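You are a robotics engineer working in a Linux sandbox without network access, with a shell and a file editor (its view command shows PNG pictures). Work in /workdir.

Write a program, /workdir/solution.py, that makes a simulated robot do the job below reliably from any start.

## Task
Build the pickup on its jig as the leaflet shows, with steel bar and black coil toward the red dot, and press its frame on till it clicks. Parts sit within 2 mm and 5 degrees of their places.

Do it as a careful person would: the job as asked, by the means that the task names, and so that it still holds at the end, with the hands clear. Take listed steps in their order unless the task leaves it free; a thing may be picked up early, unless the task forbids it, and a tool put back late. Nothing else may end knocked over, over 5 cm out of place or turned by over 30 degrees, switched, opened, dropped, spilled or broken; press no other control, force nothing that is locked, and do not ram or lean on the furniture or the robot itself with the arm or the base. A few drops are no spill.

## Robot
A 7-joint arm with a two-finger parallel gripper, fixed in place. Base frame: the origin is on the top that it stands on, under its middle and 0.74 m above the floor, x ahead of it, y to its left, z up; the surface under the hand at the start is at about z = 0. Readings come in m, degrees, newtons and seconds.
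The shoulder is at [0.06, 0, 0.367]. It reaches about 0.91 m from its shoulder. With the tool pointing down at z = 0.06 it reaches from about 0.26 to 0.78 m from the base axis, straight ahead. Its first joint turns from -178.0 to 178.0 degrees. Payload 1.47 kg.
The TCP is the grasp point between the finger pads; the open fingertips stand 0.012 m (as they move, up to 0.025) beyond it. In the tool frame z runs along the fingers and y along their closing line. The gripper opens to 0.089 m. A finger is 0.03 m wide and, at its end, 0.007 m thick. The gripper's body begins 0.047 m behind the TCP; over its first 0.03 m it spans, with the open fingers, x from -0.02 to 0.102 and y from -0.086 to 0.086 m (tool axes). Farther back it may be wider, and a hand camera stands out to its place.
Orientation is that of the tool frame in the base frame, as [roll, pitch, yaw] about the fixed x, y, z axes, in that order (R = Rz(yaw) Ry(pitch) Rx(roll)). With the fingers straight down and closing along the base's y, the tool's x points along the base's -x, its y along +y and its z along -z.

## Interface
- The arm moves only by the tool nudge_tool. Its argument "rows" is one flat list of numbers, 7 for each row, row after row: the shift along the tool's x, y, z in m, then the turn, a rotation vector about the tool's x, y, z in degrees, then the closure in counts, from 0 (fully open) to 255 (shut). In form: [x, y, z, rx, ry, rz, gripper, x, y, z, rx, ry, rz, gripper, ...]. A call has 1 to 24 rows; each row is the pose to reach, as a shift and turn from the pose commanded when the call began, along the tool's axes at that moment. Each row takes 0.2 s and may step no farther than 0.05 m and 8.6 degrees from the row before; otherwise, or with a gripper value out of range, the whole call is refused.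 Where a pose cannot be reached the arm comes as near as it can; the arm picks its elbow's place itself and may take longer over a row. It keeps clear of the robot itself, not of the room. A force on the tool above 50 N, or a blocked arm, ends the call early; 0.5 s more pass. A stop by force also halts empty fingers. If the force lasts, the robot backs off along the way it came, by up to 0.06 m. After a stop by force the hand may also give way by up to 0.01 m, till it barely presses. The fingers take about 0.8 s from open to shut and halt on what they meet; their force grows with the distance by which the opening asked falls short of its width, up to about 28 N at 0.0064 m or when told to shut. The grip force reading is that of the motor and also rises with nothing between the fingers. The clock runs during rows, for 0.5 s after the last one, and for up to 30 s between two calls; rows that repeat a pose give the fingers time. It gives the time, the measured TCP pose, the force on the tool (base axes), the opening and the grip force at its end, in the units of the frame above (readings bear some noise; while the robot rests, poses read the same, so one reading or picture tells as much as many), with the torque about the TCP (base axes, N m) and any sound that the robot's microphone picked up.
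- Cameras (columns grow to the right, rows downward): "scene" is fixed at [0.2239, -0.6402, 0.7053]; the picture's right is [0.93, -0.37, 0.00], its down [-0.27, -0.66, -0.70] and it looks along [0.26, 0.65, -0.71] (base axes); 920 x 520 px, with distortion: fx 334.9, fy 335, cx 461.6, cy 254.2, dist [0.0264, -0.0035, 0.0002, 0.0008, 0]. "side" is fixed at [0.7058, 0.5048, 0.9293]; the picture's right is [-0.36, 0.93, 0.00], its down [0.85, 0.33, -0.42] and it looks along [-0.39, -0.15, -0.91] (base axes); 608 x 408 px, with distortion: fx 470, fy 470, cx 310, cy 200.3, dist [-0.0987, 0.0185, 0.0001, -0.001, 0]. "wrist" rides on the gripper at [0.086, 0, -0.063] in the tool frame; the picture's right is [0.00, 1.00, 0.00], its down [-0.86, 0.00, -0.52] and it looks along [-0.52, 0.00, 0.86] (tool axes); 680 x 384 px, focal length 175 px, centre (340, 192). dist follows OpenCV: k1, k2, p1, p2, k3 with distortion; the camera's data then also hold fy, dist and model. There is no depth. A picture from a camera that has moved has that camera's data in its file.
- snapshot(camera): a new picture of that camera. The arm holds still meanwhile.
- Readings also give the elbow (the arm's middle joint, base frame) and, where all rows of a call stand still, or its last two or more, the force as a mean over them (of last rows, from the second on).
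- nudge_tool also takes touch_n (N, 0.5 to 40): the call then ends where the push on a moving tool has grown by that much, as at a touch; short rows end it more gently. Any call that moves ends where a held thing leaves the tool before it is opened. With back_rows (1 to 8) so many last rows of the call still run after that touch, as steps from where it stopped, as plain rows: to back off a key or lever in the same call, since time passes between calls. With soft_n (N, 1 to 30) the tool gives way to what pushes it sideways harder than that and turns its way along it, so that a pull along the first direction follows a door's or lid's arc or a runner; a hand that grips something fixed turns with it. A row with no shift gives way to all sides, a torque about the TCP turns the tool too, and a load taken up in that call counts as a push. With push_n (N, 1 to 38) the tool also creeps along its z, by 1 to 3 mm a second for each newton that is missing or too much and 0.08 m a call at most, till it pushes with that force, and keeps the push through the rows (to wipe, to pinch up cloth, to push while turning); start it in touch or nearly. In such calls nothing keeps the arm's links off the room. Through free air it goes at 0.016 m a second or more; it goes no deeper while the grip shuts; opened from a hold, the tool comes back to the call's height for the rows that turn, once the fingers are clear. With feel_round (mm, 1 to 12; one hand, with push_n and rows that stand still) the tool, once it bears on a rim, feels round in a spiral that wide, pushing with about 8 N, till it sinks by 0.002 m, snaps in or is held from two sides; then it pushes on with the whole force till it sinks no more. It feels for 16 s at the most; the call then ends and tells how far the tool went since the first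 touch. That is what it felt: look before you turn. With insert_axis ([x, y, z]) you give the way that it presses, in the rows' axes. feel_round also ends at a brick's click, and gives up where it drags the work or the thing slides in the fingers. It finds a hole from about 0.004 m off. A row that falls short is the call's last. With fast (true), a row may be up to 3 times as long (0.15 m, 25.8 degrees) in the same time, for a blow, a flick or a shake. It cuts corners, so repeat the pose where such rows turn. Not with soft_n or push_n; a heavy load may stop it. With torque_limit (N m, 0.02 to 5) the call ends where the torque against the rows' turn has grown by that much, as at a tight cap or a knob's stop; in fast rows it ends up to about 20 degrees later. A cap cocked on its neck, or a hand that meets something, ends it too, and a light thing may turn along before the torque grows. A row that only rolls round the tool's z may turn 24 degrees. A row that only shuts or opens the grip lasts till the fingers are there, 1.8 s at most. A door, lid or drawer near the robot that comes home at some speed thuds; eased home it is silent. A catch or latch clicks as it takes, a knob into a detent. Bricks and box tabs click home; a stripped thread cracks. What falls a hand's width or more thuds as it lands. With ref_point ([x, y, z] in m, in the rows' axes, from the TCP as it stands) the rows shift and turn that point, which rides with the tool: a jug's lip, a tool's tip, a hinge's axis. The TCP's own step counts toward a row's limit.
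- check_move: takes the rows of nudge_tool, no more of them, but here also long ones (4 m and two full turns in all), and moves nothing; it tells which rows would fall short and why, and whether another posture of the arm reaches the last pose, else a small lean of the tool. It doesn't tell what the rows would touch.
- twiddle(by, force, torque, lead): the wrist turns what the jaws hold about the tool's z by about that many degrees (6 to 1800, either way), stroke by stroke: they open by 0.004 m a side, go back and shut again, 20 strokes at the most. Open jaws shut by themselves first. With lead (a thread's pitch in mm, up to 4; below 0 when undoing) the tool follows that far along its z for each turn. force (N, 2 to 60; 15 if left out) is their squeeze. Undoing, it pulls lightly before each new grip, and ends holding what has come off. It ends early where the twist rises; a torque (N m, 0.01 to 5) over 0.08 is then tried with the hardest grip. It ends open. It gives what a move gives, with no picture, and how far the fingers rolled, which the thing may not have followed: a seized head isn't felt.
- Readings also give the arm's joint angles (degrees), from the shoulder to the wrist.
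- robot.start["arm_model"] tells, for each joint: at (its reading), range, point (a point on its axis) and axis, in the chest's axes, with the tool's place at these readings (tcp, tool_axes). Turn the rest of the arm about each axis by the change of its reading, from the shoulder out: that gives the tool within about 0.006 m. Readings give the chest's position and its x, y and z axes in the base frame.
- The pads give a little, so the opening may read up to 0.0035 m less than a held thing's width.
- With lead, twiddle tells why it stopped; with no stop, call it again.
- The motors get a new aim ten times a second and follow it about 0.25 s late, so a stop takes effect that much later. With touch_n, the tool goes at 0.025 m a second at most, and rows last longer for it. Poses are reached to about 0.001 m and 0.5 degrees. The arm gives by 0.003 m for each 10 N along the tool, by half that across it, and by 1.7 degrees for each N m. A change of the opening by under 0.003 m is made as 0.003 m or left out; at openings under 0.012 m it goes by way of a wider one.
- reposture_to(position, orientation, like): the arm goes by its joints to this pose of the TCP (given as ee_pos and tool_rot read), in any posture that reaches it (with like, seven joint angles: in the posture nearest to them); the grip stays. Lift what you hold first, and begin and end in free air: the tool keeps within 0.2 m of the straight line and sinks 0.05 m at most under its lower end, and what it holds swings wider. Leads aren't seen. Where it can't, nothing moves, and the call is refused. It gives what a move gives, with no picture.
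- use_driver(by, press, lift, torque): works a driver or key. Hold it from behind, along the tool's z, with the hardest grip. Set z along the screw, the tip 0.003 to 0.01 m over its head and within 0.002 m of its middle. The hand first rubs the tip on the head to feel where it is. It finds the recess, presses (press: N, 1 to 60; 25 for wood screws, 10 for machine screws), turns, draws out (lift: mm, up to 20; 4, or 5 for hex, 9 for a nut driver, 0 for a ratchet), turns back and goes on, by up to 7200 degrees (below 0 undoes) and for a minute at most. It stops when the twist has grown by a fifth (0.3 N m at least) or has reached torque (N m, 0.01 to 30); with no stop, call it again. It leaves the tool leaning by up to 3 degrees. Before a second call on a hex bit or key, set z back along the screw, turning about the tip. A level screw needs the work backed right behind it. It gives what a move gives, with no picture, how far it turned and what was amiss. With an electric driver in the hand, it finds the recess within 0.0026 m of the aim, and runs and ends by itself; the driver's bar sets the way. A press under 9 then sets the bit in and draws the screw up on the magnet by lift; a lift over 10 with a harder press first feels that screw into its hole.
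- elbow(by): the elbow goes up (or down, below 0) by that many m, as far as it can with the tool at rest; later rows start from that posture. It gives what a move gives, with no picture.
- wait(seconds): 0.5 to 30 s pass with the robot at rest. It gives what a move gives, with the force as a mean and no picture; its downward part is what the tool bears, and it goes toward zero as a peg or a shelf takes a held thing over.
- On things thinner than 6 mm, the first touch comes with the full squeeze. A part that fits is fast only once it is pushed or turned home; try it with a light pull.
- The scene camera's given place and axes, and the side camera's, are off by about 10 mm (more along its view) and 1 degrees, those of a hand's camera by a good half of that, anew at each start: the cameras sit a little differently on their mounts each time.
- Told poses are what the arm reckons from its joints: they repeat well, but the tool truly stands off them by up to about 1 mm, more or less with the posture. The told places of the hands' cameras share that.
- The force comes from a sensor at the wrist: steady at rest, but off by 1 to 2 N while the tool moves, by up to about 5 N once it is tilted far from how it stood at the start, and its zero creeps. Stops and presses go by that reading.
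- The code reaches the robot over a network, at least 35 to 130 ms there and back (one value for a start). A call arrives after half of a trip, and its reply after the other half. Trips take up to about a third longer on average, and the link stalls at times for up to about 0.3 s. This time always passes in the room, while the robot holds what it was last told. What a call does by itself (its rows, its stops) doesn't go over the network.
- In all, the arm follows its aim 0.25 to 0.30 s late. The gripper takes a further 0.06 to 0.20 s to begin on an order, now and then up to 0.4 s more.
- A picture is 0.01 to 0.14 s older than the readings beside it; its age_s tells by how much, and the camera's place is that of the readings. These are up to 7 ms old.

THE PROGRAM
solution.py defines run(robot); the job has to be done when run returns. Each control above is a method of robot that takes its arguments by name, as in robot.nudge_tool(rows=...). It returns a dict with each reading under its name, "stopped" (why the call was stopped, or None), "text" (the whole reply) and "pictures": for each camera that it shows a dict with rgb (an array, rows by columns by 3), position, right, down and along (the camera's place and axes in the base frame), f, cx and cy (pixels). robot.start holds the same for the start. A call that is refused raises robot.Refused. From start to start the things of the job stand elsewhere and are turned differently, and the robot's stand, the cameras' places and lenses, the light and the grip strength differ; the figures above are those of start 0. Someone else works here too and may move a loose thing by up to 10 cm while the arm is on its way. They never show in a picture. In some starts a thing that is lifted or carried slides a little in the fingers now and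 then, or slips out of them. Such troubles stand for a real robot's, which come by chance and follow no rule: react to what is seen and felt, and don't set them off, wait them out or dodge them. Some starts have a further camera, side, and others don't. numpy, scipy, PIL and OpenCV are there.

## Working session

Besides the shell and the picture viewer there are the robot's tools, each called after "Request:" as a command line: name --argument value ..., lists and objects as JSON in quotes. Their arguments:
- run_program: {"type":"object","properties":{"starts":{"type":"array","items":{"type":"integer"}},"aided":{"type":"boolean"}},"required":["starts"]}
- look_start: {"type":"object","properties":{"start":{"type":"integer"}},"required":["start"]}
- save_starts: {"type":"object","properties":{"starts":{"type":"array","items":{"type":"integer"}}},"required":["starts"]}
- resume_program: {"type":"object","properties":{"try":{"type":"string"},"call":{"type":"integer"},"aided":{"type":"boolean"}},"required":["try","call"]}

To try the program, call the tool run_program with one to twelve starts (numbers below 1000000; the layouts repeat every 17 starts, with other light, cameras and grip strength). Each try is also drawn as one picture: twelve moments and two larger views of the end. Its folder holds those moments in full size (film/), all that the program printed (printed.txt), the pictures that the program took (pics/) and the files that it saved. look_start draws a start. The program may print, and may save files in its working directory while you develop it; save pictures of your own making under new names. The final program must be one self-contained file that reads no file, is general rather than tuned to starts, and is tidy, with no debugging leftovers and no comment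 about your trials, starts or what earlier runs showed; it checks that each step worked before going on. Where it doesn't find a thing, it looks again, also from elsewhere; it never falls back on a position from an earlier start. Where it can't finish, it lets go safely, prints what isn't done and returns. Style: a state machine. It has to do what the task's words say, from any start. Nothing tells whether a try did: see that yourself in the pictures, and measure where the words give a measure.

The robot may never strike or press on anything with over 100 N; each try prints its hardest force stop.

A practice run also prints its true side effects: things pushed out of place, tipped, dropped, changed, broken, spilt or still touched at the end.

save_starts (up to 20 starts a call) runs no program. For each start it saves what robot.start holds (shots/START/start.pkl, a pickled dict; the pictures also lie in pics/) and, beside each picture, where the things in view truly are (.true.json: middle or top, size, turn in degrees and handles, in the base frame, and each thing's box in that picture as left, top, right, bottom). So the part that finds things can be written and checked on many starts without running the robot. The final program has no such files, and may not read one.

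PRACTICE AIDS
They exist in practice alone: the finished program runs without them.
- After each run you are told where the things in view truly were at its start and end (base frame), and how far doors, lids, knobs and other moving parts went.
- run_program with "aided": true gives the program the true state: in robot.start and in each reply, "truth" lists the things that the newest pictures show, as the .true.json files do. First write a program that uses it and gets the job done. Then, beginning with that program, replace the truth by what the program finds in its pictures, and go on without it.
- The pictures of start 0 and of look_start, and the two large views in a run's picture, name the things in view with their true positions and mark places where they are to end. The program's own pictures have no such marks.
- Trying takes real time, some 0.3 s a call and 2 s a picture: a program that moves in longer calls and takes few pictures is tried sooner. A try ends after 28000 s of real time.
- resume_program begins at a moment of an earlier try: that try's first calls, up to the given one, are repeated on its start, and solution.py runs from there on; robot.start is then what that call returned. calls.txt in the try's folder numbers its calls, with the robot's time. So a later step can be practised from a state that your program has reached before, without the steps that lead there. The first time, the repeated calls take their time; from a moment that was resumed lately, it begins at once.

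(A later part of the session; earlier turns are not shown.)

```bash
cd /workdir && cat src/f_plan.py
```

```text
# ---------------------------------------------------------------- planning

PALM = Boxes.spanning((-38, 38, -60, 60, -150, -60), (30, 106, -45, 45, -110, -47), (-55, 55, -55, 55, -290, -150))
STAND = Boxes.spanning((-140, 135, -135, 260, 0, 102), (-5, 125, -65, 65, 102, 420))
SHELVES = Boxes.spanning((-800, -288, 210, 500, 0, 330), (288, 800, 210, 500, 0, 330))
SHEET = Boxes.spanning((-215, 215, -3, 300, -60, 5))
MAT = Boxes.spanning((-1200, 1200, -1200, 1200, -100, 0))
HOVER = 36.0


def hand_boxes(gap):
    return Boxes.joined([finger_boxes(gap), PALM])


class Bench:
    """What is known of the bench: its fixtures, the stack built so far and the loose parts.

    base is the pose of the baseplate in its seat, and wood the red level of the jig in the pictures. shunned holds
    the poses that the hand has failed to get to, and misses the parts and places that a close look didn't bear out.
    """

    def __init__(self, jig_pose, leaflet=None):
        self.jig = Body(JIG, jig_pose)
        self.leaflet = jig_pose @ shift(0, 145) @ turn(x=63) if leaflet is None else leaflet
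        self.base = jig_pose @ shift(z=BASEPLATE_HEIGHT)
        self.wood = 200.0
        self.built = []
        self.loose = {}
        self.shunned = []
        self.misses = []

    @property
    def frame(self):
        return self.jig.pose

    def stack(self, parts=None):
        """The built parts, or these parts, as one body in a list that is empty if there are none."""
        parts = tuple(self.built if parts is None else parts)
        return [Body(stack_shape(parts), self.base)] if parts else []

    def fixtures(self):
        return [self.jig, *(Body(RACK, self.frame @ shift(x)) for x in RACK_PLACES), *self.stack()]

    def bodies(self, without=None):
        return [*self.fixtures(), *(body for part, body in self.loose.items() if part is not without)]

    def furniture(self):
        return Boxes.joined([STAND, SHELVES.at(self.frame), SHEET.at(self.leaflet)])

    def clutter(self, without=None):
        return Boxes.joined([MAT, *(body.boxes for body in self.bodies(without))])

    def seat_of(self, part):
        return self.base @ shift(*part.seat)

    def is_seated(self, part, pose):
        """Whether a part at that pose lies in its seat, or as deep in it as it goes without a push."""
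        ways = [turn(), HALF_TURN][:1 + part.reversible]
        errors = [np.abs(to_step(inv(self.seat_of(part) @ shift(z=part.proud)) @ pose @ way)) for way in ways]
        return any((error < (1.7, 1.7, 1.3 + part.proud, 9, 3, 3)).all() for error in errors)

    def seen_on(self, stack, part, views, clearly):
        """A part's body if the views show it that clearly at its seat in a stack or close to it, else None."""
        body = Body(part.shape, self.seat_of(part), (1, 1, 1, 2, 1, 1))
        under = [self.jig, *self.stack(other for other in stack if other is not part)]
        adjust([body, self.jig], views, under[1:], reaches=(3, 2, 1.5, 1.2))
        return body if presence(part, body, under, views) > clearly else None

    def seen_seated(self, part, views):
        body = self.seen_on(self.built, part, views, 0.7)
        return body if body and self.is_seated(part, body.pose) else None

    def remaining(self, views):
        """The built parts but for those that the views show to have left the stack. With the baseplate, all go."""
        parts = list(self.built)
        if not parts or not self.seen_on(parts, BASEPLATE, views, 0.45):
            return []
        for part in self.built[:0:-1]:
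            if not any(covers(upper, part) for upper in parts) and not self.seen_on(parts, part, views, 0.36):
                parts.remove(part)
        return parts

    def misses_at(self, part, body):
        return sum(missed is part and norm(place - body.centre) < 20 for missed, place in self.misses)

    def within_reach(self, points):
        """Whether each point lies on the part of the bench where things are sought."""
        return (np.abs(apply(inv(self.frame), points)[:, :2] - (0, -55)) < (400, 325)).all(1)

    def roomy(self, pose, gap, margin=10.0):
        """Whether the arm reaches a pose and the hand keeps clear of the furniture there."""
        return (reachable(pose) and all(norm(to_step(inv(pose) @ other)) > 25 for other in self.shunned)
                and hand_boxes(gap).at(pose).clearance(self.furniture(), margin) >= margin)

    def route(self, start, goal, gap, load=None):
        """Poses that lift the hand, take it across by the freest way and lower it. A load goes low and slowly."""
        heights, stride = ((68, 86, 105, 170), 30) if load else ((105, 170), 45)
        moving = Boxes.joined([hand_boxes(gap), *([load.boxes] if load else [])])
        around, routes = Boxes.joined([self.clutter().grown(4), self.furniture()]), []
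        for by_hub, height in itertools.product((False, True), heights):
            stops = [raised(start, height), raised(goal, height)]
            if by_hub:
                hub = apply(self.frame, (30, -70, max(height, 130)))
                stops[1:1] = [downward(hub, lean_and_heading(pose)[1]) for pose in (start, goal)]
            poses = [eased(pose, start, goal)
                     for leg in itertools.pairwise(stops) for pose in (leg[0], *glide(*leg, 15))]
            hazard = sum(4 - moving.at(pose).clearance(around, 4) + (not reachable(pose)) for pose in poses)
            routes.append((hazard, [start, *stops, goal]))
            if hazard == 0:
                break
        stops = min(routes, key=lambda route: route[0])[1]
        return [eased(pose, start, goal) for leg in itertools.pairwise(stops) for pose in glide(*leg, stride)]


@dataclass(eq=False)
class Grip:
    """A way to hold a part.

    tool is the tool's pose in the part's frame, width that between the pads, and play what each finger has
    before it closes. flush tips stand on what the part lies on, and by squeeze the width shrinks if it turns flat.
    """
    tool: np.ndarray
    width: float
    play: float
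    cost: float
    flush: bool
    squeeze: float = 0.0

    @property
    def opening(self):
        return min(OPEN, self.width + 2 * self.play)

    @property
    def closing(self):
        """The opening to ask for: enough for the full force, yet fingers that lose a wide part pinch nothing else."""
        return self.width - self.squeeze - 9 if self.width > 30 else 0.0


@dataclass(eq=False)
class Transfer:
    """How a part is taken, and its pose where it is set down; that is None if it goes to its seat."""
    part: Part
    grip: Grip
    spot: np.ndarray = None

    @property
    def roll(self):
        """The part's roll when it is set down."""
        return 0.0 if self.spot is None else np.degrees(np.arctan2(self.spot[2, 1], self.spot[2, 2]))


def grip_pose(axis, flip, slide, tips, pitch, width):
    """The tool's pose over a thing's underside. The fingers close along its axis, with their middle
    slid along the other one and their lowest corner at the height of tips."""
    heading = (90 if axis == "x" else 0) + 180 * flip
    sideways = (0, slide) if axis == "x" else (slide, 0)
    corner = -15 * np.sign(pitch)
    return (shift(*sideways, tips) @ downward((0, 0, 0), heading) @ shift(corner) @ turn(y=pitch)
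            @ shift(-corner, 0, -tip_depth(width)))


def seating_grips(part):
    for rank, (axis, slide, tips) in enumerate(part.grips):
        width = part.shape.size["xy".index(axis)]
        for flip, play in itertools.product((0, 1), (4.0, 2.2)):
            yield Grip(grip_pose(axis, flip, slide, tips, 0, width), width, play, rank - play / 2, tips == 0)


def any_grips(part, roll):
    """All grips whose pads get enough of the part's sides or ends.

    A narrow part can also be pinched with the hand leaning sideways, by two opposite long edges.
    """
    foot, (length, breadth, height) = footing(part, roll)
    bottom, top = (6.0, 8.5) if part is BASEPLATE else (0.0, height)
    middle = shift(z=(bottom + top) / 2)
    depths = {max(1.3, bottom - 3), max(1.3, (bottom + top) / 2 - 1), max(1.3, top - 4)}
    depths, least_area = ({-3.0, 0.0}, 60) if part is FACE_PLATE else (depths, 20)
    ways = [("x", 0, length, breadth / 2 - 3 if breadth > 30 else 3.75, depths), ("y", 0, breadth, length / 2, depths)]
    for lean in (-36, -24, -12, 12, 24, 36) if breadth < 30 else ():
        cos, sin = np.cos(np.radians(lean)), abs(np.sin(np.radians(lean)))
        lower_edge = height / 2 - abs(height * cos - breadth * sin) / 2
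        ways.append(("y", lean, breadth * cos + height * sin, length / 2, (lower_edge - 1.5, lower_edge - 3.5)))
    for axis, lean, width, half, depths in ways:
        base = foot @ middle @ turn(x=lean) @ inv(middle)
        across, up = np.meshgrid(np.linspace(-half, half, 21), np.linspace(bottom, top, 9))
        face = np.c_[across.ravel() * (axis == "y"), across.ravel() * (axis == "x"), up.ravel()]
        slides = np.linspace(-1, 1, 9) * (30 if axis == "y" else half + 8)
        for flip, slide, tips, pitch in itertools.product((0, 1), slides, depths, range(-36, 37, 12)):
            tool = grip_pose(axis, flip, slide, tips, pitch, width)
            x, _, z = apply(inv(tool), face).T
            area = np.mean((np.abs(x) < 15) & (z < tip_depth(width))) * 2 * half * (top - bottom)
            if area > least_area:
                cost = (abs(slide) + abs(pitch) + abs(lean)) / 15 + 60 / area + (axis == "x" or lean != 0) + (tips == 0)
                squeeze = width - min(breadth, height) if lean else 0.0
                yield from (Grip(base @ tool, width, play, cost - play / 2, tips == 0, squeeze) for play in (4.5, 2.2))


def can_take(bench, part, pose, grip):
    """Whether the open hand gets down to a grip, and closes, without touching anything else."""
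    tool, around = pose @ grip.tool, bench.clutter(without=part)
    least = -0.3 if grip.flush else 0.6
    if not reachable(tool) or finger_boxes(grip.width).at(tool).clearance(around, 1) < least:
        return False
    around = Boxes.joined([around, part.shape.boxes.at(pose)])
    way_in = [backed_off(pose, grip, distance) for distance in (0, 8, 20, HOVER)]
    return all(hand_boxes(grip.opening).at(step).clearance(around, 1) >= 0.9 and bench.roomy(step, grip.opening, 6)
               for step in way_in)


def backed_off(pose, grip, distance):
    """The tool's pose at some distance over its grip on a part."""
    return shift(*distance * (pose @ turn(x=-roll_of(pose)))[:3, 2]) @ pose @ grip.tool


def free_spots(bench, part):
    """Places on the open mat in front of the jig, the most convenient first."""
    clutter = Boxes.joined([bench.furniture(), *(body.boxes for body in bench.bodies(without=part))])
    spots = []
    for x, y in itertools.product(range(-150, 301, 25), range(-260, -109, 25)):
        spot = bench.frame @ shift(x, y)
        room = Boxes.spanning((-35, 35, -35, 35, 0, 30)).at(spot).clearance(clutter, 45)
        stretch = abs(norm((spot[:3, 3] - SHOULDER)[:2]) - 450)
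        if room > 15:
            spots.append((np.hypot(x, y) + max(0, stretch - 50) * 3 - 6 * room, spot))
    return [spot for _, spot in sorted(spots, key=lambda entry: entry[0])[:4]]


def set_down_pose(bench, part, grip, roll, spots):
    """A pose just over the mat at which a part, held so and rolled so, can be let go; None if there is none."""
    held = Boxes.joined([part.shape.boxes, finger_boxes(grip.width).at(grip.tool)])
    around = bench.clutter(without=part)
    for spot, yaw in itertools.product(spots, (0, 180, 45, -135, -45, 135, 90, -90)):
        level = spot @ turn(z=yaw)
        pose = level @ shift(z=-held.at(turn(x=roll)).corners()[..., 2].min()) @ turn(x=roll)
        tool = pose @ grip.tool
        if (abs(wrist_roll(tool)) < (120 if tilt_of(tool) > 150 else 50) and PALM.at(tool).clearance(around) > 8
                and bench.roomy(tool, OPEN) and bench.roomy(eased(raised(tool, 105), tool), OPEN)):
            return pose
    return None


def plan_seating(bench, part):
    """A transfer straight to the seat, if the part lies level and such a grip is free."""
    body = bench.loose[part]
    if tilt_of(inv(bench.frame) @ body.pose) > 4:
        return None
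    twins = [body.pose, body.pose @ HALF_TURN][:1 + part.reversible]
    seat = bench.seat_of(part)
    options = [(grip.cost + (abs(wrist_roll(pose @ grip.tool)) + abs(wrist_roll(seat @ grip.tool))) / 400, pose, grip)
               for pose in twins for grip in seating_grips(part) if bench.roomy(seat @ grip.tool, grip.opening)]
    for _, pose, grip in sorted(options, key=lambda option: option[0]):
        if can_take(bench, part, pose, grip):
            body.pose = pose
            return Transfer(part, grip)
    return None


def plan_righting(bench, part, spots):
    """A transfer that takes a fallen part by its ends and rolls it past the point where it tips onto the next face."""
    pose = bench.loose[part].pose
    roll = roll_of(pose)
    _, (length, breadth, height) = footing(part, roll)
    angle = max(52.0, np.degrees(np.arctan2(breadth, height)) + 14)
    options = []
    for grip, way in itertools.product(any_grips(part, roll), (-np.sign(roll),) if abs(roll) == 90 else (-1, 1)):
        rolled = turn(x=roll + way * angle)
        drop = (part.shape.boxes.at(rolled).corners()[..., 2].min()
                - finger_boxes(length).at(rolled @ grip.tool).corners()[..., 2].min())
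        if grip.width == length and drop < 9 and tilt_of(rolled @ grip.tool) > 120:
            options.append((grip.cost + max(drop, 0), roll + way * angle, grip))
    for _, new_roll, grip in sorted(options, key=lambda option: option[0]):
        if can_take(bench, part, pose, grip):
            spot = set_down_pose(bench, part, grip, new_roll, spots)
            if spot is not None:
                return Transfer(part, grip, spot)
    return None


def plan_moving(bench, part, spots):
    """A transfer that lays a part level on the open mat."""
    pose = bench.loose[part].pose
    roll = roll_of(pose)
    for grip in sorted(any_grips(part, roll), key=lambda grip: grip.cost + (180 - tilt_of(pose @ grip.tool)) / 30):
        if can_take(bench, part, pose, grip):
            spot = set_down_pose(bench, part, grip, roll, spots)
            if spot is not None:
                return Transfer(part, grip, spot)
    return None


def plan_transfer(bench, part, to_seat):
    """The next transfer on a part's way to its seat, or else just out of the way; None if it can't be gripped."""
    spots, direct = free_spots(bench, part), None
    if to_seat:
        direct = plan_righting(bench, part, spots) if roll_of(bench.loose[part].pose) else plan_seating(bench, part)
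    return direct or plan_moving(bench, part, spots)


def find_obstacle(bench, part):
    """A loose part close beside this one that can be moved away, or None."""
    near = (other for other, body in bench.loose.items()
            if other is not part and body.boxes.clearance(bench.loose[part].boxes) < 10)
    return next((other for other in near if plan_transfer(bench, other, to_seat=False)), None)


def presses(bench, part):
    """Poses of the tool at which the shut fingers stand on top of a part."""
    body, fingers = bench.loose[part], finger_boxes(0)
    foot, (_, _, height) = footing(part, roll_of(body.pose))
    for pitch, y, x, swing in itertools.product((0, -20, 20), (0, -4, 4, -8, 8, -14, 14), (0, -15, 15), (0, 90, 180, 270)):
        tool = downward(apply(body.pose @ foot, (x, y, height)), heading_of(body.pose) + swing, pitch)
        tool = tool @ shift(z=-tip_depth(0))
        lift = next((z for z in range(-1, 14) if fingers.at(shift(z=z) @ tool).clearance(body.boxes, 1) > 0), -1)
        if lift >= 0 and bench.roomy(tool, 0):
            yield shift(z=lift) @ tool


def plan_dragging(bench, part):
    """The pose of shut fingers on top of a part, and the shift that drags it to the most even ground; or None."""
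    body, around = bench.loose[part], bench.clutter(without=part)
    foot, (length, breadth, _) = footing(part, roll_of(body.pose))
    tools = [tool for tool in presses(bench, part) if hand_boxes(0).at(shift(z=-2) @ tool).clearance(around, 1) > 0.5]
    half = np.array([length, breadth]) / 2 + 14
    surroundings = apply(body.pose @ foot, [(x, y, 0) for x, y in grid(-half, half)])
    relief, open_mat = Relief(around), apply(bench.frame, (50, -130, 0))
    ways = [distance * turn(z=bearing)[:3, 0] for distance in (20, 45) for bearing in range(0, 360, 20)]
    ways.sort(key=lambda way: relief.under(surroundings + way).std() + 0.02 * norm(body.centre + way - open_mat))
    for way in ways:
        steps = between(np.eye(4), shift(*way), 5)
        if all(body.boxes.at(shift(z=2.5) @ step).clearance(around, 1) > -0.5 for step in steps):
            for tool in tools:
                if all(hand_boxes(0).at(step @ tool).clearance(around, 1) >= 1 for step in steps):
                    return tool, shift(*way)
    return None


def viewpoints(bench, target, aside, earlier, start):
    """Poses for a close look at a point, best first: about so far aside of it, and from a side not yet seen."""
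    options, clutter = [], bench.clutter()
    for heading, back, pitch, lift in itertools.product(range(0, 360, 20), (25, 60, 95), (0, 18), (0, 30)):
        facing = downward((0, 0, 0), heading, pitch)
        eye = target + back * turn(z=heading)[:3, 0]
        pose = placed(facing, (*(eye - apply(facing, View.MOUNT[:3, 3]))[:2], max(82, target[2] + 50) + lift))
        camera = apply(pose, View.MOUNT[:3, 3])
        novelty = min([norm((camera - view.camera[:3, 3])[:2]) for view in earlier] + [100])
        swing = abs(lean_and_heading(pose)[1] - lean_and_heading(start)[1])
        cramp = max(0, ELBOW_ROOM - norm(wrist_of(pose)))
        options.append((0.6 * abs(back - aside) + 0.5 * pitch + lift + 0.12 * swing + cramp - novelty, pose))
    return (pose for _, pose in sorted(options, key=lambda option: option[0])
            if bench.roomy(pose, OPEN) and hand_boxes(OPEN).at(pose).clearance(clutter, 10) >= 10)


def jig_viewpoints(frame, lowest):
    """Poses for looks at the jig from several sides, ever closer."""
    for swing, back, height in ((0, 30, 200), (100, 50, 130), (20, 30, lowest), (-100, 50, lowest)):
        heading = bearing_of(frame) + swing
        yield downward(frame[:3, 3] + (back - 86) * turn(z=heading)[:3, 0] + (0, 0, height), heading)


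def survey_viewpoints(bench, wide):
    """Poses over the bench's quarters, each drawn in toward the jig till there is room for the hand."""
    corners = ((170, -110), (170, 80), (-170, 80), (-170, -110))
    for swing, order in ((-40, 1), (40, -1)) if wide else ((-90, 1), (90, -1)):
        for corner in corners[::order]:
            poses = (bench.frame @ downward((*share * np.array(corner) * (1.5 if wide else 1), 170), swing)
                     for share in np.arange(1, 0, -0.1))
            yield from itertools.islice((pose for pose in poses if bench.roomy(pose, OPEN, 15)), 1)
```

```bash
cd /workdir && cat src/g_build.py; cat exp/log.py exp/drop.py
```

```text
# ---------------------------------------------------------------- the job

LOOK_OUTS = [turn(z=bearing) @ downward((380, 0, 420), swing, 25)
             for bearing, swing in ((0, 0), (35, 0), (-35, 0), (20, 60), (-20, -60))]


class Builder:
    """The state machine. Each state is a method that gives the next one.

    obstacle is a part that has to be moved before the next one, and reviewed tells that the stack has just been
    looked over. A part that a review misses in the stack stays trusted till it has been picked up elsewhere.
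    """

    SETBACKS = 25
    PICKS = 14
    SURE = 0.2

    def __init__(self, robot):
        self.robot = robot
        self.hand = Hand(robot)
        self.bench = None
        self.restart = self.look_out
        self.look_outs = iter(LOOK_OUTS)
        self.views = []
        self.transfer = None
        self.held = None
        self.setbacks = 0
        self.picks = dict.fromkeys(STEPS, 0)
        self.obstacle = None
        self.trusted = set()
        self.reviewed = False

    @property
    def part(self):
        """The part whose turn it is."""
        return next((part for part in STEPS if part not in self.bench.built), None)

    @property
    def holding(self):
        """Whether the fingers stand as wide as the part that they should hold."""
        grip = self.transfer.grip
        return -4.0 - grip.squeeze < self.hand.gap - grip.width < 3.0

    def run(self):
        state = self.look_out
        while state:
            try:
                state = state()
            except (Setback, self.robot.Refused) as trouble:
                print(f"Setback in '{state.__name__}': {trouble}")
                self.setbacks += 1
                if isinstance(trouble, Cramp) and self.bench:
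                    self.bench.shunned.append(trouble.goal)
                if state == self.finish:
                    return
                state = self.recover if self.setbacks < self.SETBACKS else self.finish

    # ---- helpers

    def travel(self, goal):
        self.hand.follow(self.bench.route(self.hand.aim, goal, self.hand.gap, self.held))

    def go(self, goal):
        """Takes the hand to a pose. An arm that is cramped, or twisted and empty, is unwound on the way."""
        if self.held or self.hand.twist < 45:
            with suppress(Cramp):
                return self.travel(goal)
        self.hand.unwind(overhead(goal))
        self.travel(goal)

    def look_from(self, pose):
        self.go(pose)
        return self.hand.look()

    def close_ups(self, target, asides):
        views = []
        for aside in asides:
            pose = next(viewpoints(self.bench, target, aside, views, self.hand.aim), None)
            if pose is None:
                raise Setback("there is no room for a close look")
            views.append(self.look_from(pose))
        return views

    def measure(self, part, guess, views):
        """Seeks a part about a guessed body. Gives its body, or None if the views don't show it there.

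        A faint look counts if the part has turned up at that place again and again.
        """
        bench = self.bench
        search = Search(bench, views, lambda points: norm(points[:, :2] - guess.centre[:2], axis=1) < 60,
                        piled=any(overlap(guess, other) for other in bench.loose.values()))
        merit, body = search.examine(part, [guess.pose, *(body.pose for _, body in search.candidates(part)[:3])])
        if merit < self.SURE - 0.06 * min(bench.misses_at(part, body), 2):
            bench.misses.append((part, guess.centre))
            return None
        body.pose = search.bedded(part, body.pose)
        return body

    def book(self, body):
        """Counts the part whose turn it was as built. The baseplate sets the place of all others."""
        bench, part = self.bench, self.part
        if part is BASEPLATE:
            x, y, _, _, _, yaw = to_step(inv(bench.base) @ body.pose)
            bench.base = bench.base @ shift(x, y) @ turn(z=yaw)
        bench.built = [step for step in STEPS if step in (*bench.built, part)]
        self.trusted.add(part)

    def check_grip(self):
        if not self.holding:
            raise Setback(f"the fingers aren't holding the {self.transfer.part.name}")

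    def reach_for(self, pose):
        """Lowers the open fingers around a part at that pose.

        Tips that are to go right down on what it lies on feel for that, and allow for their growth as they close.
        """
        hand, part, grip = self.hand, self.transfer.part, self.transfer.grip
        tool = pose @ grip.tool
        hand.settle(backed_off(pose, grip, HOVER - 10))
        hand.line_to(tool, stride=2.5, touch_n=4)
        hand.rest()
        if norm(hand.pose[:3, 3] - tool[:3, 3]) > 2.5:
            self.bench.shunned.append(tool)
            hand.line_to(backed_off(pose, grip, HOVER), stride=10)
            raise Setback(f"the fingers met something on their way to the {part.name}")
        if grip.flush:
            hand.rise(-5, stride=1, touch_n=2.5)
            hand.rest()
            hand.rise(tip_depth(grip.width) - tip_depth(grip.opening) - 0.7)

    def let_go(self):
        self.held = None
        self.hand.open_to(self.hand.gap + 6)
        self.hand.rise(35)
        self.hand.open_to(OPEN)

    def lower(self, tool):
        """Lowers what is held onto the mat, where it should touch at that pose of the tool."""
        self.go(shift(z=14) @ tool)
        self.hand.line_to(shift(z=-4) @ tool, stride=1.5, touch_n=2)
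        self.hand.rest()

    def put_aside(self):
        """Lays whatever is still held on the open mat, and opens the hand."""
        if self.held and self.hand.pinches:
            part, grip, roll = self.transfer.part, self.transfer.grip, self.transfer.roll
            spot = set_down_pose(self.bench, part, grip, roll, free_spots(self.bench, part))
            try:
                if spot is not None:
                    self.lower(spot @ grip.tool)
            finally:
                self.let_go()
        self.held = None

    # ---- states

    def look_out(self):
        """Looks for the jig from high up."""
        pose = next(self.look_outs, None)
        if pose is None:
            return self.finish
        self.hand.mount = View.MOUNT
        self.hand.unwind(pose)
        self.views = [self.hand.look()]
        guess = find_jig(self.views[0])
        if guess is None:
            return self.look_out
        self.bench = Bench(guess)
        return self.calibrate

    def calibrate(self):
        """Measures the jig, the camera's place in the hand and the leaflet."""
        bench = self.bench
        views = self.views + [self.look_from(pose) for pose in jig_viewpoints(bench.frame, 85)]
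        jig_pose, self.hand.mount, share = fit_jig(bench.frame, views)
        if share < 0.72:
            return self.look_out
        self.bench = bench = Bench(jig_pose, find_leaflet(jig_pose, views))
        views += [self.look_from(pose) for pose in survey_viewpoints(bench, wide=False)]
        jig_pose, self.hand.mount, _ = refit_jig(jig_pose, views, (4, 3, 2, 1.5, 1.2))
        self.bench = bench = Bench(jig_pose, bench.leaflet)
        self.views = views[1:]
        board = apply(jig_pose, outline(50, 42, 20)[:, 0])
        bench.wood = np.median(shades(board, views[1:5], bench.jig.boxes.grown(-1)))
        self.restart = self.survey
        return self.survey

    def survey(self):
        """Finds all loose parts afresh. One that has fallen into its seat counts as built."""
        bench = self.bench
        bench.loose = {}
        views = self.views or [self.look_from(pose) for pose in (*jig_viewpoints(bench.frame, 115),
                                                                 *survey_viewpoints(bench, wide=False))]
        self.views = []
        while self.part and (body := bench.seen_seated(self.part, views[1:4])):
            self.book(body)
        missing = [part for part in STEPS if part not in bench.built]
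        found = Search(bench, views, bench.within_reach).find(missing)
        if len(found) < len(missing):
            views += [self.look_from(pose) for pose in survey_viewpoints(bench, wide=True)]
            found = Search(bench, views, bench.within_reach).find(missing)
        bench.loose = found
        if self.part and self.part not in found:
            faint = Search(bench, views, bench.within_reach, piled=True).candidates(self.part, least=-0.3)
            if not faint:
                raise Setback(f"the {self.part.name} isn't to be seen")
            found[self.part] = faint[0][1]
        return self.inspect if self.part else self.press

    def review(self):
        """Lays the held part aside and sees from several sides which of the built parts are still in the stack."""
        bench = self.bench
        self.put_aside()
        views = [self.look_from(pose) for pose in jig_viewpoints(bench.frame, 115)]
        bench.built = bench.remaining(views[1:])
        self.views = views + [self.look_from(pose) for pose in survey_viewpoints(bench, wide=False)]
        self.reviewed = True
        return self.survey

    def inspect(self):
        """Measures the next part, or one that is in its way, from close by, and plans how to take it."""
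        bench, part = self.bench, self.obstacle or self.part
        self.obstacle = None
        guess = bench.loose[part]
        self.views = self.close_ups(guess.centre, (35, 95, 95, 95, 95) if roll_of(guess.pose) else (35, 35, 35))
        del bench.loose[part]
        if part is self.part and norm(guess.centre - bench.seat_of(part)[:3, 3]) < 30:
            if body := bench.seen_seated(part, self.views):
                return self.accept(body)
        body = self.measure(part, guess, self.views)
        if body is None:
            raise Setback(f"the {part.name} isn't where it was")
        bench.loose[part] = body
        self.picks[part] += 1
        if self.picks[part] > self.PICKS:
            return self.finish
        self.transfer = plan_transfer(bench, part, to_seat=part is self.part)
        return self.take if self.transfer else self.loosen

    def loosen(self):
        """Makes room for the fingers: has a neighbour of the next part moved, or drags the part by its top."""
        hand, bench, part = self.hand, self.bench, self.part
        self.obstacle = find_obstacle(bench, part)
        if self.obstacle:
            return self.inspect
        plan = plan_dragging(bench, part)
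        if plan is None:
            bench.shunned.clear()
            raise Setback(f"there is no way to take the {part.name}")
        tool, way = plan
        hand.open_to(0)
        self.go(shift(z=25) @ tool)
        hand.settle(shift(z=20) @ tool)
        hand.rise(-24, stride=1.5, touch_n=2)
        hand.rest()
        hand.line_to(way @ hand.aim, stride=2.5, push_n=4, soft_n=8)
        hand.rest()
        hand.rise(35)
        hand.open_to(OPEN)
        bench.loose[part].pose = way @ bench.loose[part].pose
        return self.inspect

    def take(self):
        """Has a last look at the part from right above it, grips it and lifts it."""
        hand, part, grip = self.hand, self.transfer.part, self.transfer.grip
        body = self.bench.loose[part]
        hand.open_to(grip.opening)
        view = self.look_from(backed_off(body.pose, grip, HOVER))
        body.slack = (1, 1, 0, 0, 0, 1) if tilt_of(body.pose) < 0.1 else (0.5,) * 6
        adjust([body], [*self.views, view], self.bench.bodies(without=part), reaches=(2, 1.5, 1.2))
        if support(part.shape.edges, body.pose[None], [EdgeMap(view)])[0] < 0.25 * part.clarity:
            raise Setback(f"the {part.name} has been moved")
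        pose = view.told @ inv(view.tool) @ body.pose
        self.reach_for(pose)
        in_hand = inv(hand.pose) @ pose
        hand.open_to(grip.closing)
        self.check_grip()
        in_hand[1, 3] -= apply(in_hand, (0, 0, part.shape.size[2] / 2))[1]
        self.held = Body(part.shape, in_hand, held=True)
        del self.bench.loose[part]
        self.trusted = set(self.bench.built)
        hand.line_to(backed_off(pose, grip, 20), stride=5)
        self.check_grip()
        return self.approach if self.transfer.spot is None else self.relay

    def relay(self):
        """Sets the part down on the open mat, to take it again with a better grip."""
        part, spot = self.transfer.part, self.transfer.spot
        self.lower(spot @ self.transfer.grip.tool)
        self.check_grip()
        self.let_go()
        lying = shift(*spot[:2, 3]) @ turn(z=heading_of(spot)) @ inv(footing(part, roll_of(spot))[0])
        self.bench.loose[part] = Body(part.shape, lying)
        return self.inspect

    def approach(self):
        """Carries the part to the jig and, looking past it, makes sure that the stack is as it was left."""
        bench, part = self.bench, self.transfer.part
        hover = shift(z=part.entry + 8) @ bench.seat_of(part) @ inv(self.held.pose)
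        poses = [hover @ shift(-past) for past in (55, 45, 35) if bench.roomy(hover @ shift(-past), self.hand.gap, 6)]
        if bench.built and poses and not self.reviewed:
            view = self.look_from(poses[0])
            if bench.remaining([view]) != bench.built:
                return self.review
            stack, = bench.stack()
            stack.slack = (0.6, 0.6, 0, 0, 0, 0.5)
            adjust([stack, bench.jig], [view], reaches=(2, 1.5, 1.2))
            bench.base = stack.pose
        return self.insert

    def insert(self):
        """Brings the part over its seat by sight and lowers it into it; where it catches, it tries anew."""
        hand, bench, part = self.hand, self.bench, self.transfer.part
        self.reviewed = False
        self.go(shift(z=part.entry) @ bench.seat_of(part) @ inv(self.held.pose))
        for x, y in ((0, 0), (0, 0), (0.8, 0), (-0.8, 0), (0, 0.7), (0, -0.7), (1.6, 0), (-1.6, 0)):
            goal = self.sight_seat(part)
            hand.settle(shift(z=part.entry - 1) @ goal @ shift(x, y))
            self.check_grip()
            hand.rise(-part.entry - 1, stride=1.5, touch_n=8, soft_n=1.5)
            hand.rest()
            if hand.pose[2, 3] - goal[2, 3] < 1.4 + 2 * part.proud or not self.holding:
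                if part is FRAME and self.holding:
                    hand.bear_down(most=34, depth=5)
                self.let_go()
                return self.check
            hand.rise(part.entry + goal[2, 3] - hand.pose[2, 3], stride=4)
        return self.review

    def sight_seat(self, part):
        """Measures the part in the fingers and the jig under it. Gives the tool's pose that seats the part."""
        bench, view = self.bench, self.hand.look()
        self.check_grip()
        self.held, score = find_in_hand(part, self.held.pose, view)
        adjust([bench.jig, *bench.stack()], [view], [self.held], reaches=(3, 2, 1.5, 1.2))
        goal = bench.seat_of(part) @ inv(self.held.pose)
        room = finger_boxes(self.hand.gap).at(goal).clearance(bench.clutter(), 1)
        if score < 0.5 or tilt_of(goal) < 170 or room < -1.2:
            raise Setback(f"the {part.name} has slid too far in the fingers")
        return view.told @ inv(view.tool) @ goal

    def check(self):
        """Sees whether the part that was let go lies in its seat."""
        bench, part = self.bench, self.part
        expected = Body(part.shape, bench.seat_of(part))
        body = bench.seen_seated(part, [self.hand.look(), *self.close_ups(expected.centre, (35,))])
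        if body or (part is FRAME and self.hand.clicked):
            return self.accept(body or expected)
        bench.loose[part] = expected
        return self.inspect

    def accept(self, body):
        """Books a seated part, and gives the state for the next one."""
        self.book(body)
        self.views = []
        if self.part is None:
            return self.press
        return self.inspect if self.part in self.bench.loose else self.survey

    def press(self):
        """Presses on the frame's long rims with the fingertips till it clicks."""
        hand = self.hand
        for x, swing in ((0, 20), (0, -20), (8, 20), (-8, -20)):
            if hand.clicked:
                break
            hand.open_to(36)
            top = self.bench.seat_of(FRAME) @ downward((x, 0, FRAME.shape.size[2] + tip_depth(36)), swing)
            self.go(shift(z=9) @ top)
            hand.settle(shift(z=8) @ top)
            hand.rise(-9, stride=1, touch_n=3)
            hand.bear_down(most=38, depth=4.5)
            self.let_go()
        return self.finish

    def recover(self):
        """Frees the hand after a setback, to look at everything again."""
        self.hand.rest()
        self.put_aside()
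        if self.hand.pinches:
            self.hand.open_to(self.hand.gap + 8)
        self.hand.lift_to(130, stride=10)
        self.hand.open_to(OPEN)
        self.views, self.obstacle, self.reviewed = [], None, False
        if self.bench:
            self.bench.built = [part for part in STEPS if part in self.trusted]
        return self.restart

    def finish(self):
        """Takes the hand clear and tells what isn't done."""
        built = self.bench.built if self.bench else []
        undone = [f"the {part.name} isn't in its seat" for part in STEPS if part not in built]
        undone += ["the frame hasn't clicked"] * (not self.hand.clicked)
        print("Not done: " + "; ".join(undone) + "." if undone else "The pickup is built and its frame has clicked.")
        self.put_aside()
        self.hand.lift_to(180, stride=20)
        self.hand.open_to(OPEN)
        return None


def run(robot):
    Builder(robot).run()
import pickle,time,traceback,warnings
warnings.simplefilter('ignore')
np.set_printoptions(precision=1,suppress=True,linewidth=170)
LOG=open('log.txt','w'); REC=[]; B=[None]; LAST={}
TN={BASEPLATE:'brass baseplate',MAGNET:'bar magnet',FRAME:'nickel pickup frame',FACE_PLATE:'walnut face plate',SPACER:'maple spacer',BLACK_COIL:'black coil',KEEPER:'steel keeper bar',CREAM_COIL:'cream coil'}
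def p6(T): return np.r_[T[:3,3],Rotation.from_matrix(T[:3,:3]).as_euler('xyz',degrees=True)]
def log(*a): print(*a,file=LOG,flush=True)
def _wrap(owner,name,after=None,before=None):
    f=owner[name] if isinstance(owner,dict) else getattr(owner,name)
    def g(*a,**k):
        if before: before(*a,**k)
        r=f(*a,**k)
        if after: after(r,*a,**k)
        return r
    g.__name__=name
    if isinstance(owner,dict): owner[name]=g
    else: setattr(owner,name,g)
def _read(r,h,reply):
    LAST['q']=reply.get('joint angles'); LAST['t']=reply.get('t'); LAST['n']=LAST.get('n',-1)+1
    if reply.get('heard'): log('   heard',reply['heard'])
    if reply.get('stopped'): log('   stop',reply['stopped'][:60],h.pose[:3,3],h.force)
    if 'short' in reply.get('text',''): log('   SHORT',[l for l in reply['text'].split('\n') if 'short' in l])
_wrap(Hand,'read',_read)
def _look(v,h):
    v.n=len(REC); LAST['n']+=1; b=B[0] and B[0].bench
    REC.append(dict(q=LAST['q'],told=v.told,mount=v.mount,gap=v.gap,f=v.focal,c=v.middle,state=LAST.get('state'),t=LAST['t'],png=cv2.imencode('.png',v.rgb)[1],
        held=B[0].held.pose if B[0].held else None,
        bench=b and dict(frame=b.frame,leaflet=b.leaflet,base=b.base,wood=b.wood,built=[STEPS.index(p) for p in b.built],loose={STEPS.index(p):x.pose for p,x in b.loose.items()})))
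_wrap(Hand,'look',_look)
for _n in 'look_out calibrate survey review inspect loosen take relay approach insert check press recover finish'.split():
    def _b(s,_n=_n):
        B[0]=s; LAST['state']=_n; log(f"[{LAST['t']}s c{LAST['n']} v{len(REC)}] {_n}",s.bench and s.part and s.part.name or '','q',np.round(LAST['q']).astype(int))
    _wrap(Builder,_n,before=_b)
def rel(P): return p6(inv(B[0].bench.frame)@P)
_wrap(Search,'find',lambda r,s,parts:log('   found',*[f'{p.name}:{rel(r[p].pose).round().astype(int).tolist() if p in r else None}' for p in parts]))
_wrap(Search,'examine',lambda r,s,p,g:log('   examine',round(r[0],2),rel(r[1].pose)))
_wrap(Bench,'is_seated',lambda r,b,p,P:norm(P[:2,3]-b.seat_of(p)[:2,3])<30 and log('   seated?',p.name,r,p6(inv(b.seat_of(p))@P)))
_wrap(globals(),'plan_transfer',lambda r,b,p,**k:log('   plan',p.name,r and (r.spot is None or rel(r.spot),round(r.grip.width,1),r.grip.play,p6(r.grip.tool),'tilt',round(180-tilt_of(b.loose[p].pose@r.grip.tool)))))
_wrap(globals(),'find_in_hand',lambda r,p,P,v:log('   in hand',round(r[1],2),r[0].pose[:3,3]-P[:3,3],to_step(inv(P)@r[0].pose)[3:],'base',rel(B[0].bench.base)[[0,1,5]]))
_wrap(globals(),'presence',lambda r,p,*a:log('   presence',p.name,round(r,2)))
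_wrap(globals(),'adjust',lambda r,bodies,views,*a,**k:LAST['state'] in('take','calibrate') and log('   share',(100*r).round().astype(int)))
_wrap(Hand,'unwind',lambda r,h,g:log('   unwound',np.round(h.joints).astype(int),norm(to_step(inv(g)@h.pose)).round()),lambda h,g:log('   unwind',np.round(h.joints).astype(int),'held' if B[0].held else ''))
_wrap(Builder,'sight_seat',lambda r,s,p:LAST.update(goal=r))
_wrap(Hand,'rise',lambda r,h,d,*a,**k:'soft_n' in k and log('   insert',h.pose[:3,3]-LAST['goal'][:3,3],h.force,round(h.gap,1)))
_wrap(Hand,'open_to',lambda r,h,g:LAST['state']=='take' and g==B[0].transfer.grip.closing and log('   gap',round(h.gap,1),h.force))
_wrap(Hand,'line_to',lambda r,h,*a,**k:k.get('stride')==1.0 and 'touch_n' not in k and log('     bear',round(h.pose[2,3]-tip_depth(h.gap),1),round(h.gap,1),h.force))
_wrap(globals(),'plan_dragging',lambda r,b,p:log('   drag',r and (p6(inv(b.loose[p].pose)@r[0]),inv(b.frame)[:3,:3]@r[1][:3,3])))
_wrap(Hand,'line_to',lambda r,h,*a,**k:'push_n' in k and log('     dragged',h.pose[:3,3]-a[0][:3,3],h.force))
_wrap(Search,'candidates',lambda r,s,p,**k:k and log('   faint',[(round(float(m),2),rel(x.pose).round().astype(int).tolist()) for m,x in r[:3]]))
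Builder.SETBACKS=12
_print=print
def print(*a,**k):
    _print(*a,**k) if k else (_print(f"{LAST['t']}s",*[str(x)[:150] for x in a]),log('!!',*a))
def run(robot):
    t0=time.time()
    try: Builder(robot).run()
    except Exception: _print(traceback.format_exc()[-900:]); log(traceback.format_exc())
    finally: pickle.dump(REC,open('rec.pkl','wb')); _print('views',len(REC),'real',round(time.time()-t0),'cpu',round(time.process_time()))
_RNG=[None]; _N=[0]; _MOST=4
_travel=Builder.travel
def _droptravel(s,goal):
    if _RNG[0] is None: _RNG[0]=np.random.default_rng(int(s.robot.start['pictures']['wrist']['rgb'].astype(int).sum()))
    r=_RNG[0]
    odds={BASEPLATE:0.3,FRAME:0.3,FACE_PLATE:0.25}.get(s.transfer and s.transfer.part,0.16)
    if s.held and LAST['state']!='recover' and _N[0]<_MOST and r.random()<odds*(0.6 if LAST['state']!='relay' else 1):
        poses=s.bench.route(s.hand.aim,goal,s.hand.gap,s.held); k=r.integers(1,len(poses)+1)
        s.hand.follow(poses[:k]); _N[0]+=1
        log('   DROP',s.transfer.part.name,rel(s.hand.pose@s.held.pose))
        keep=s.hand.closure; s.hand.closure=int(np.clip(255*(1-(s.hand.gap+3.5)/OPEN),0,255))
        try: s.hand.follow(poses[k:k+2] or [s.hand.aim])
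        except Setback: pass
        s.hand.rest(); s.held=None
        raise Setback('DROP '+s.transfer.part.name)
    _travel(s,goal)
Builder.travel=_droptravel
Builder.SETBACKS=13
_plan=plan_transfer; _F=[0]
def plan_transfer(b,p,to_seat):
    if to_seat and _N[0]>_F[0] and B[0].part is p and LAST['state']=='inspect':
        _F[0]=_N[0]
        if norm(b.loose[p].centre[:2]-b.frame[:2,3])<150: log('   FORCED no plan'); return None
    return _plan(b,p,to_seat=to_seat)
```

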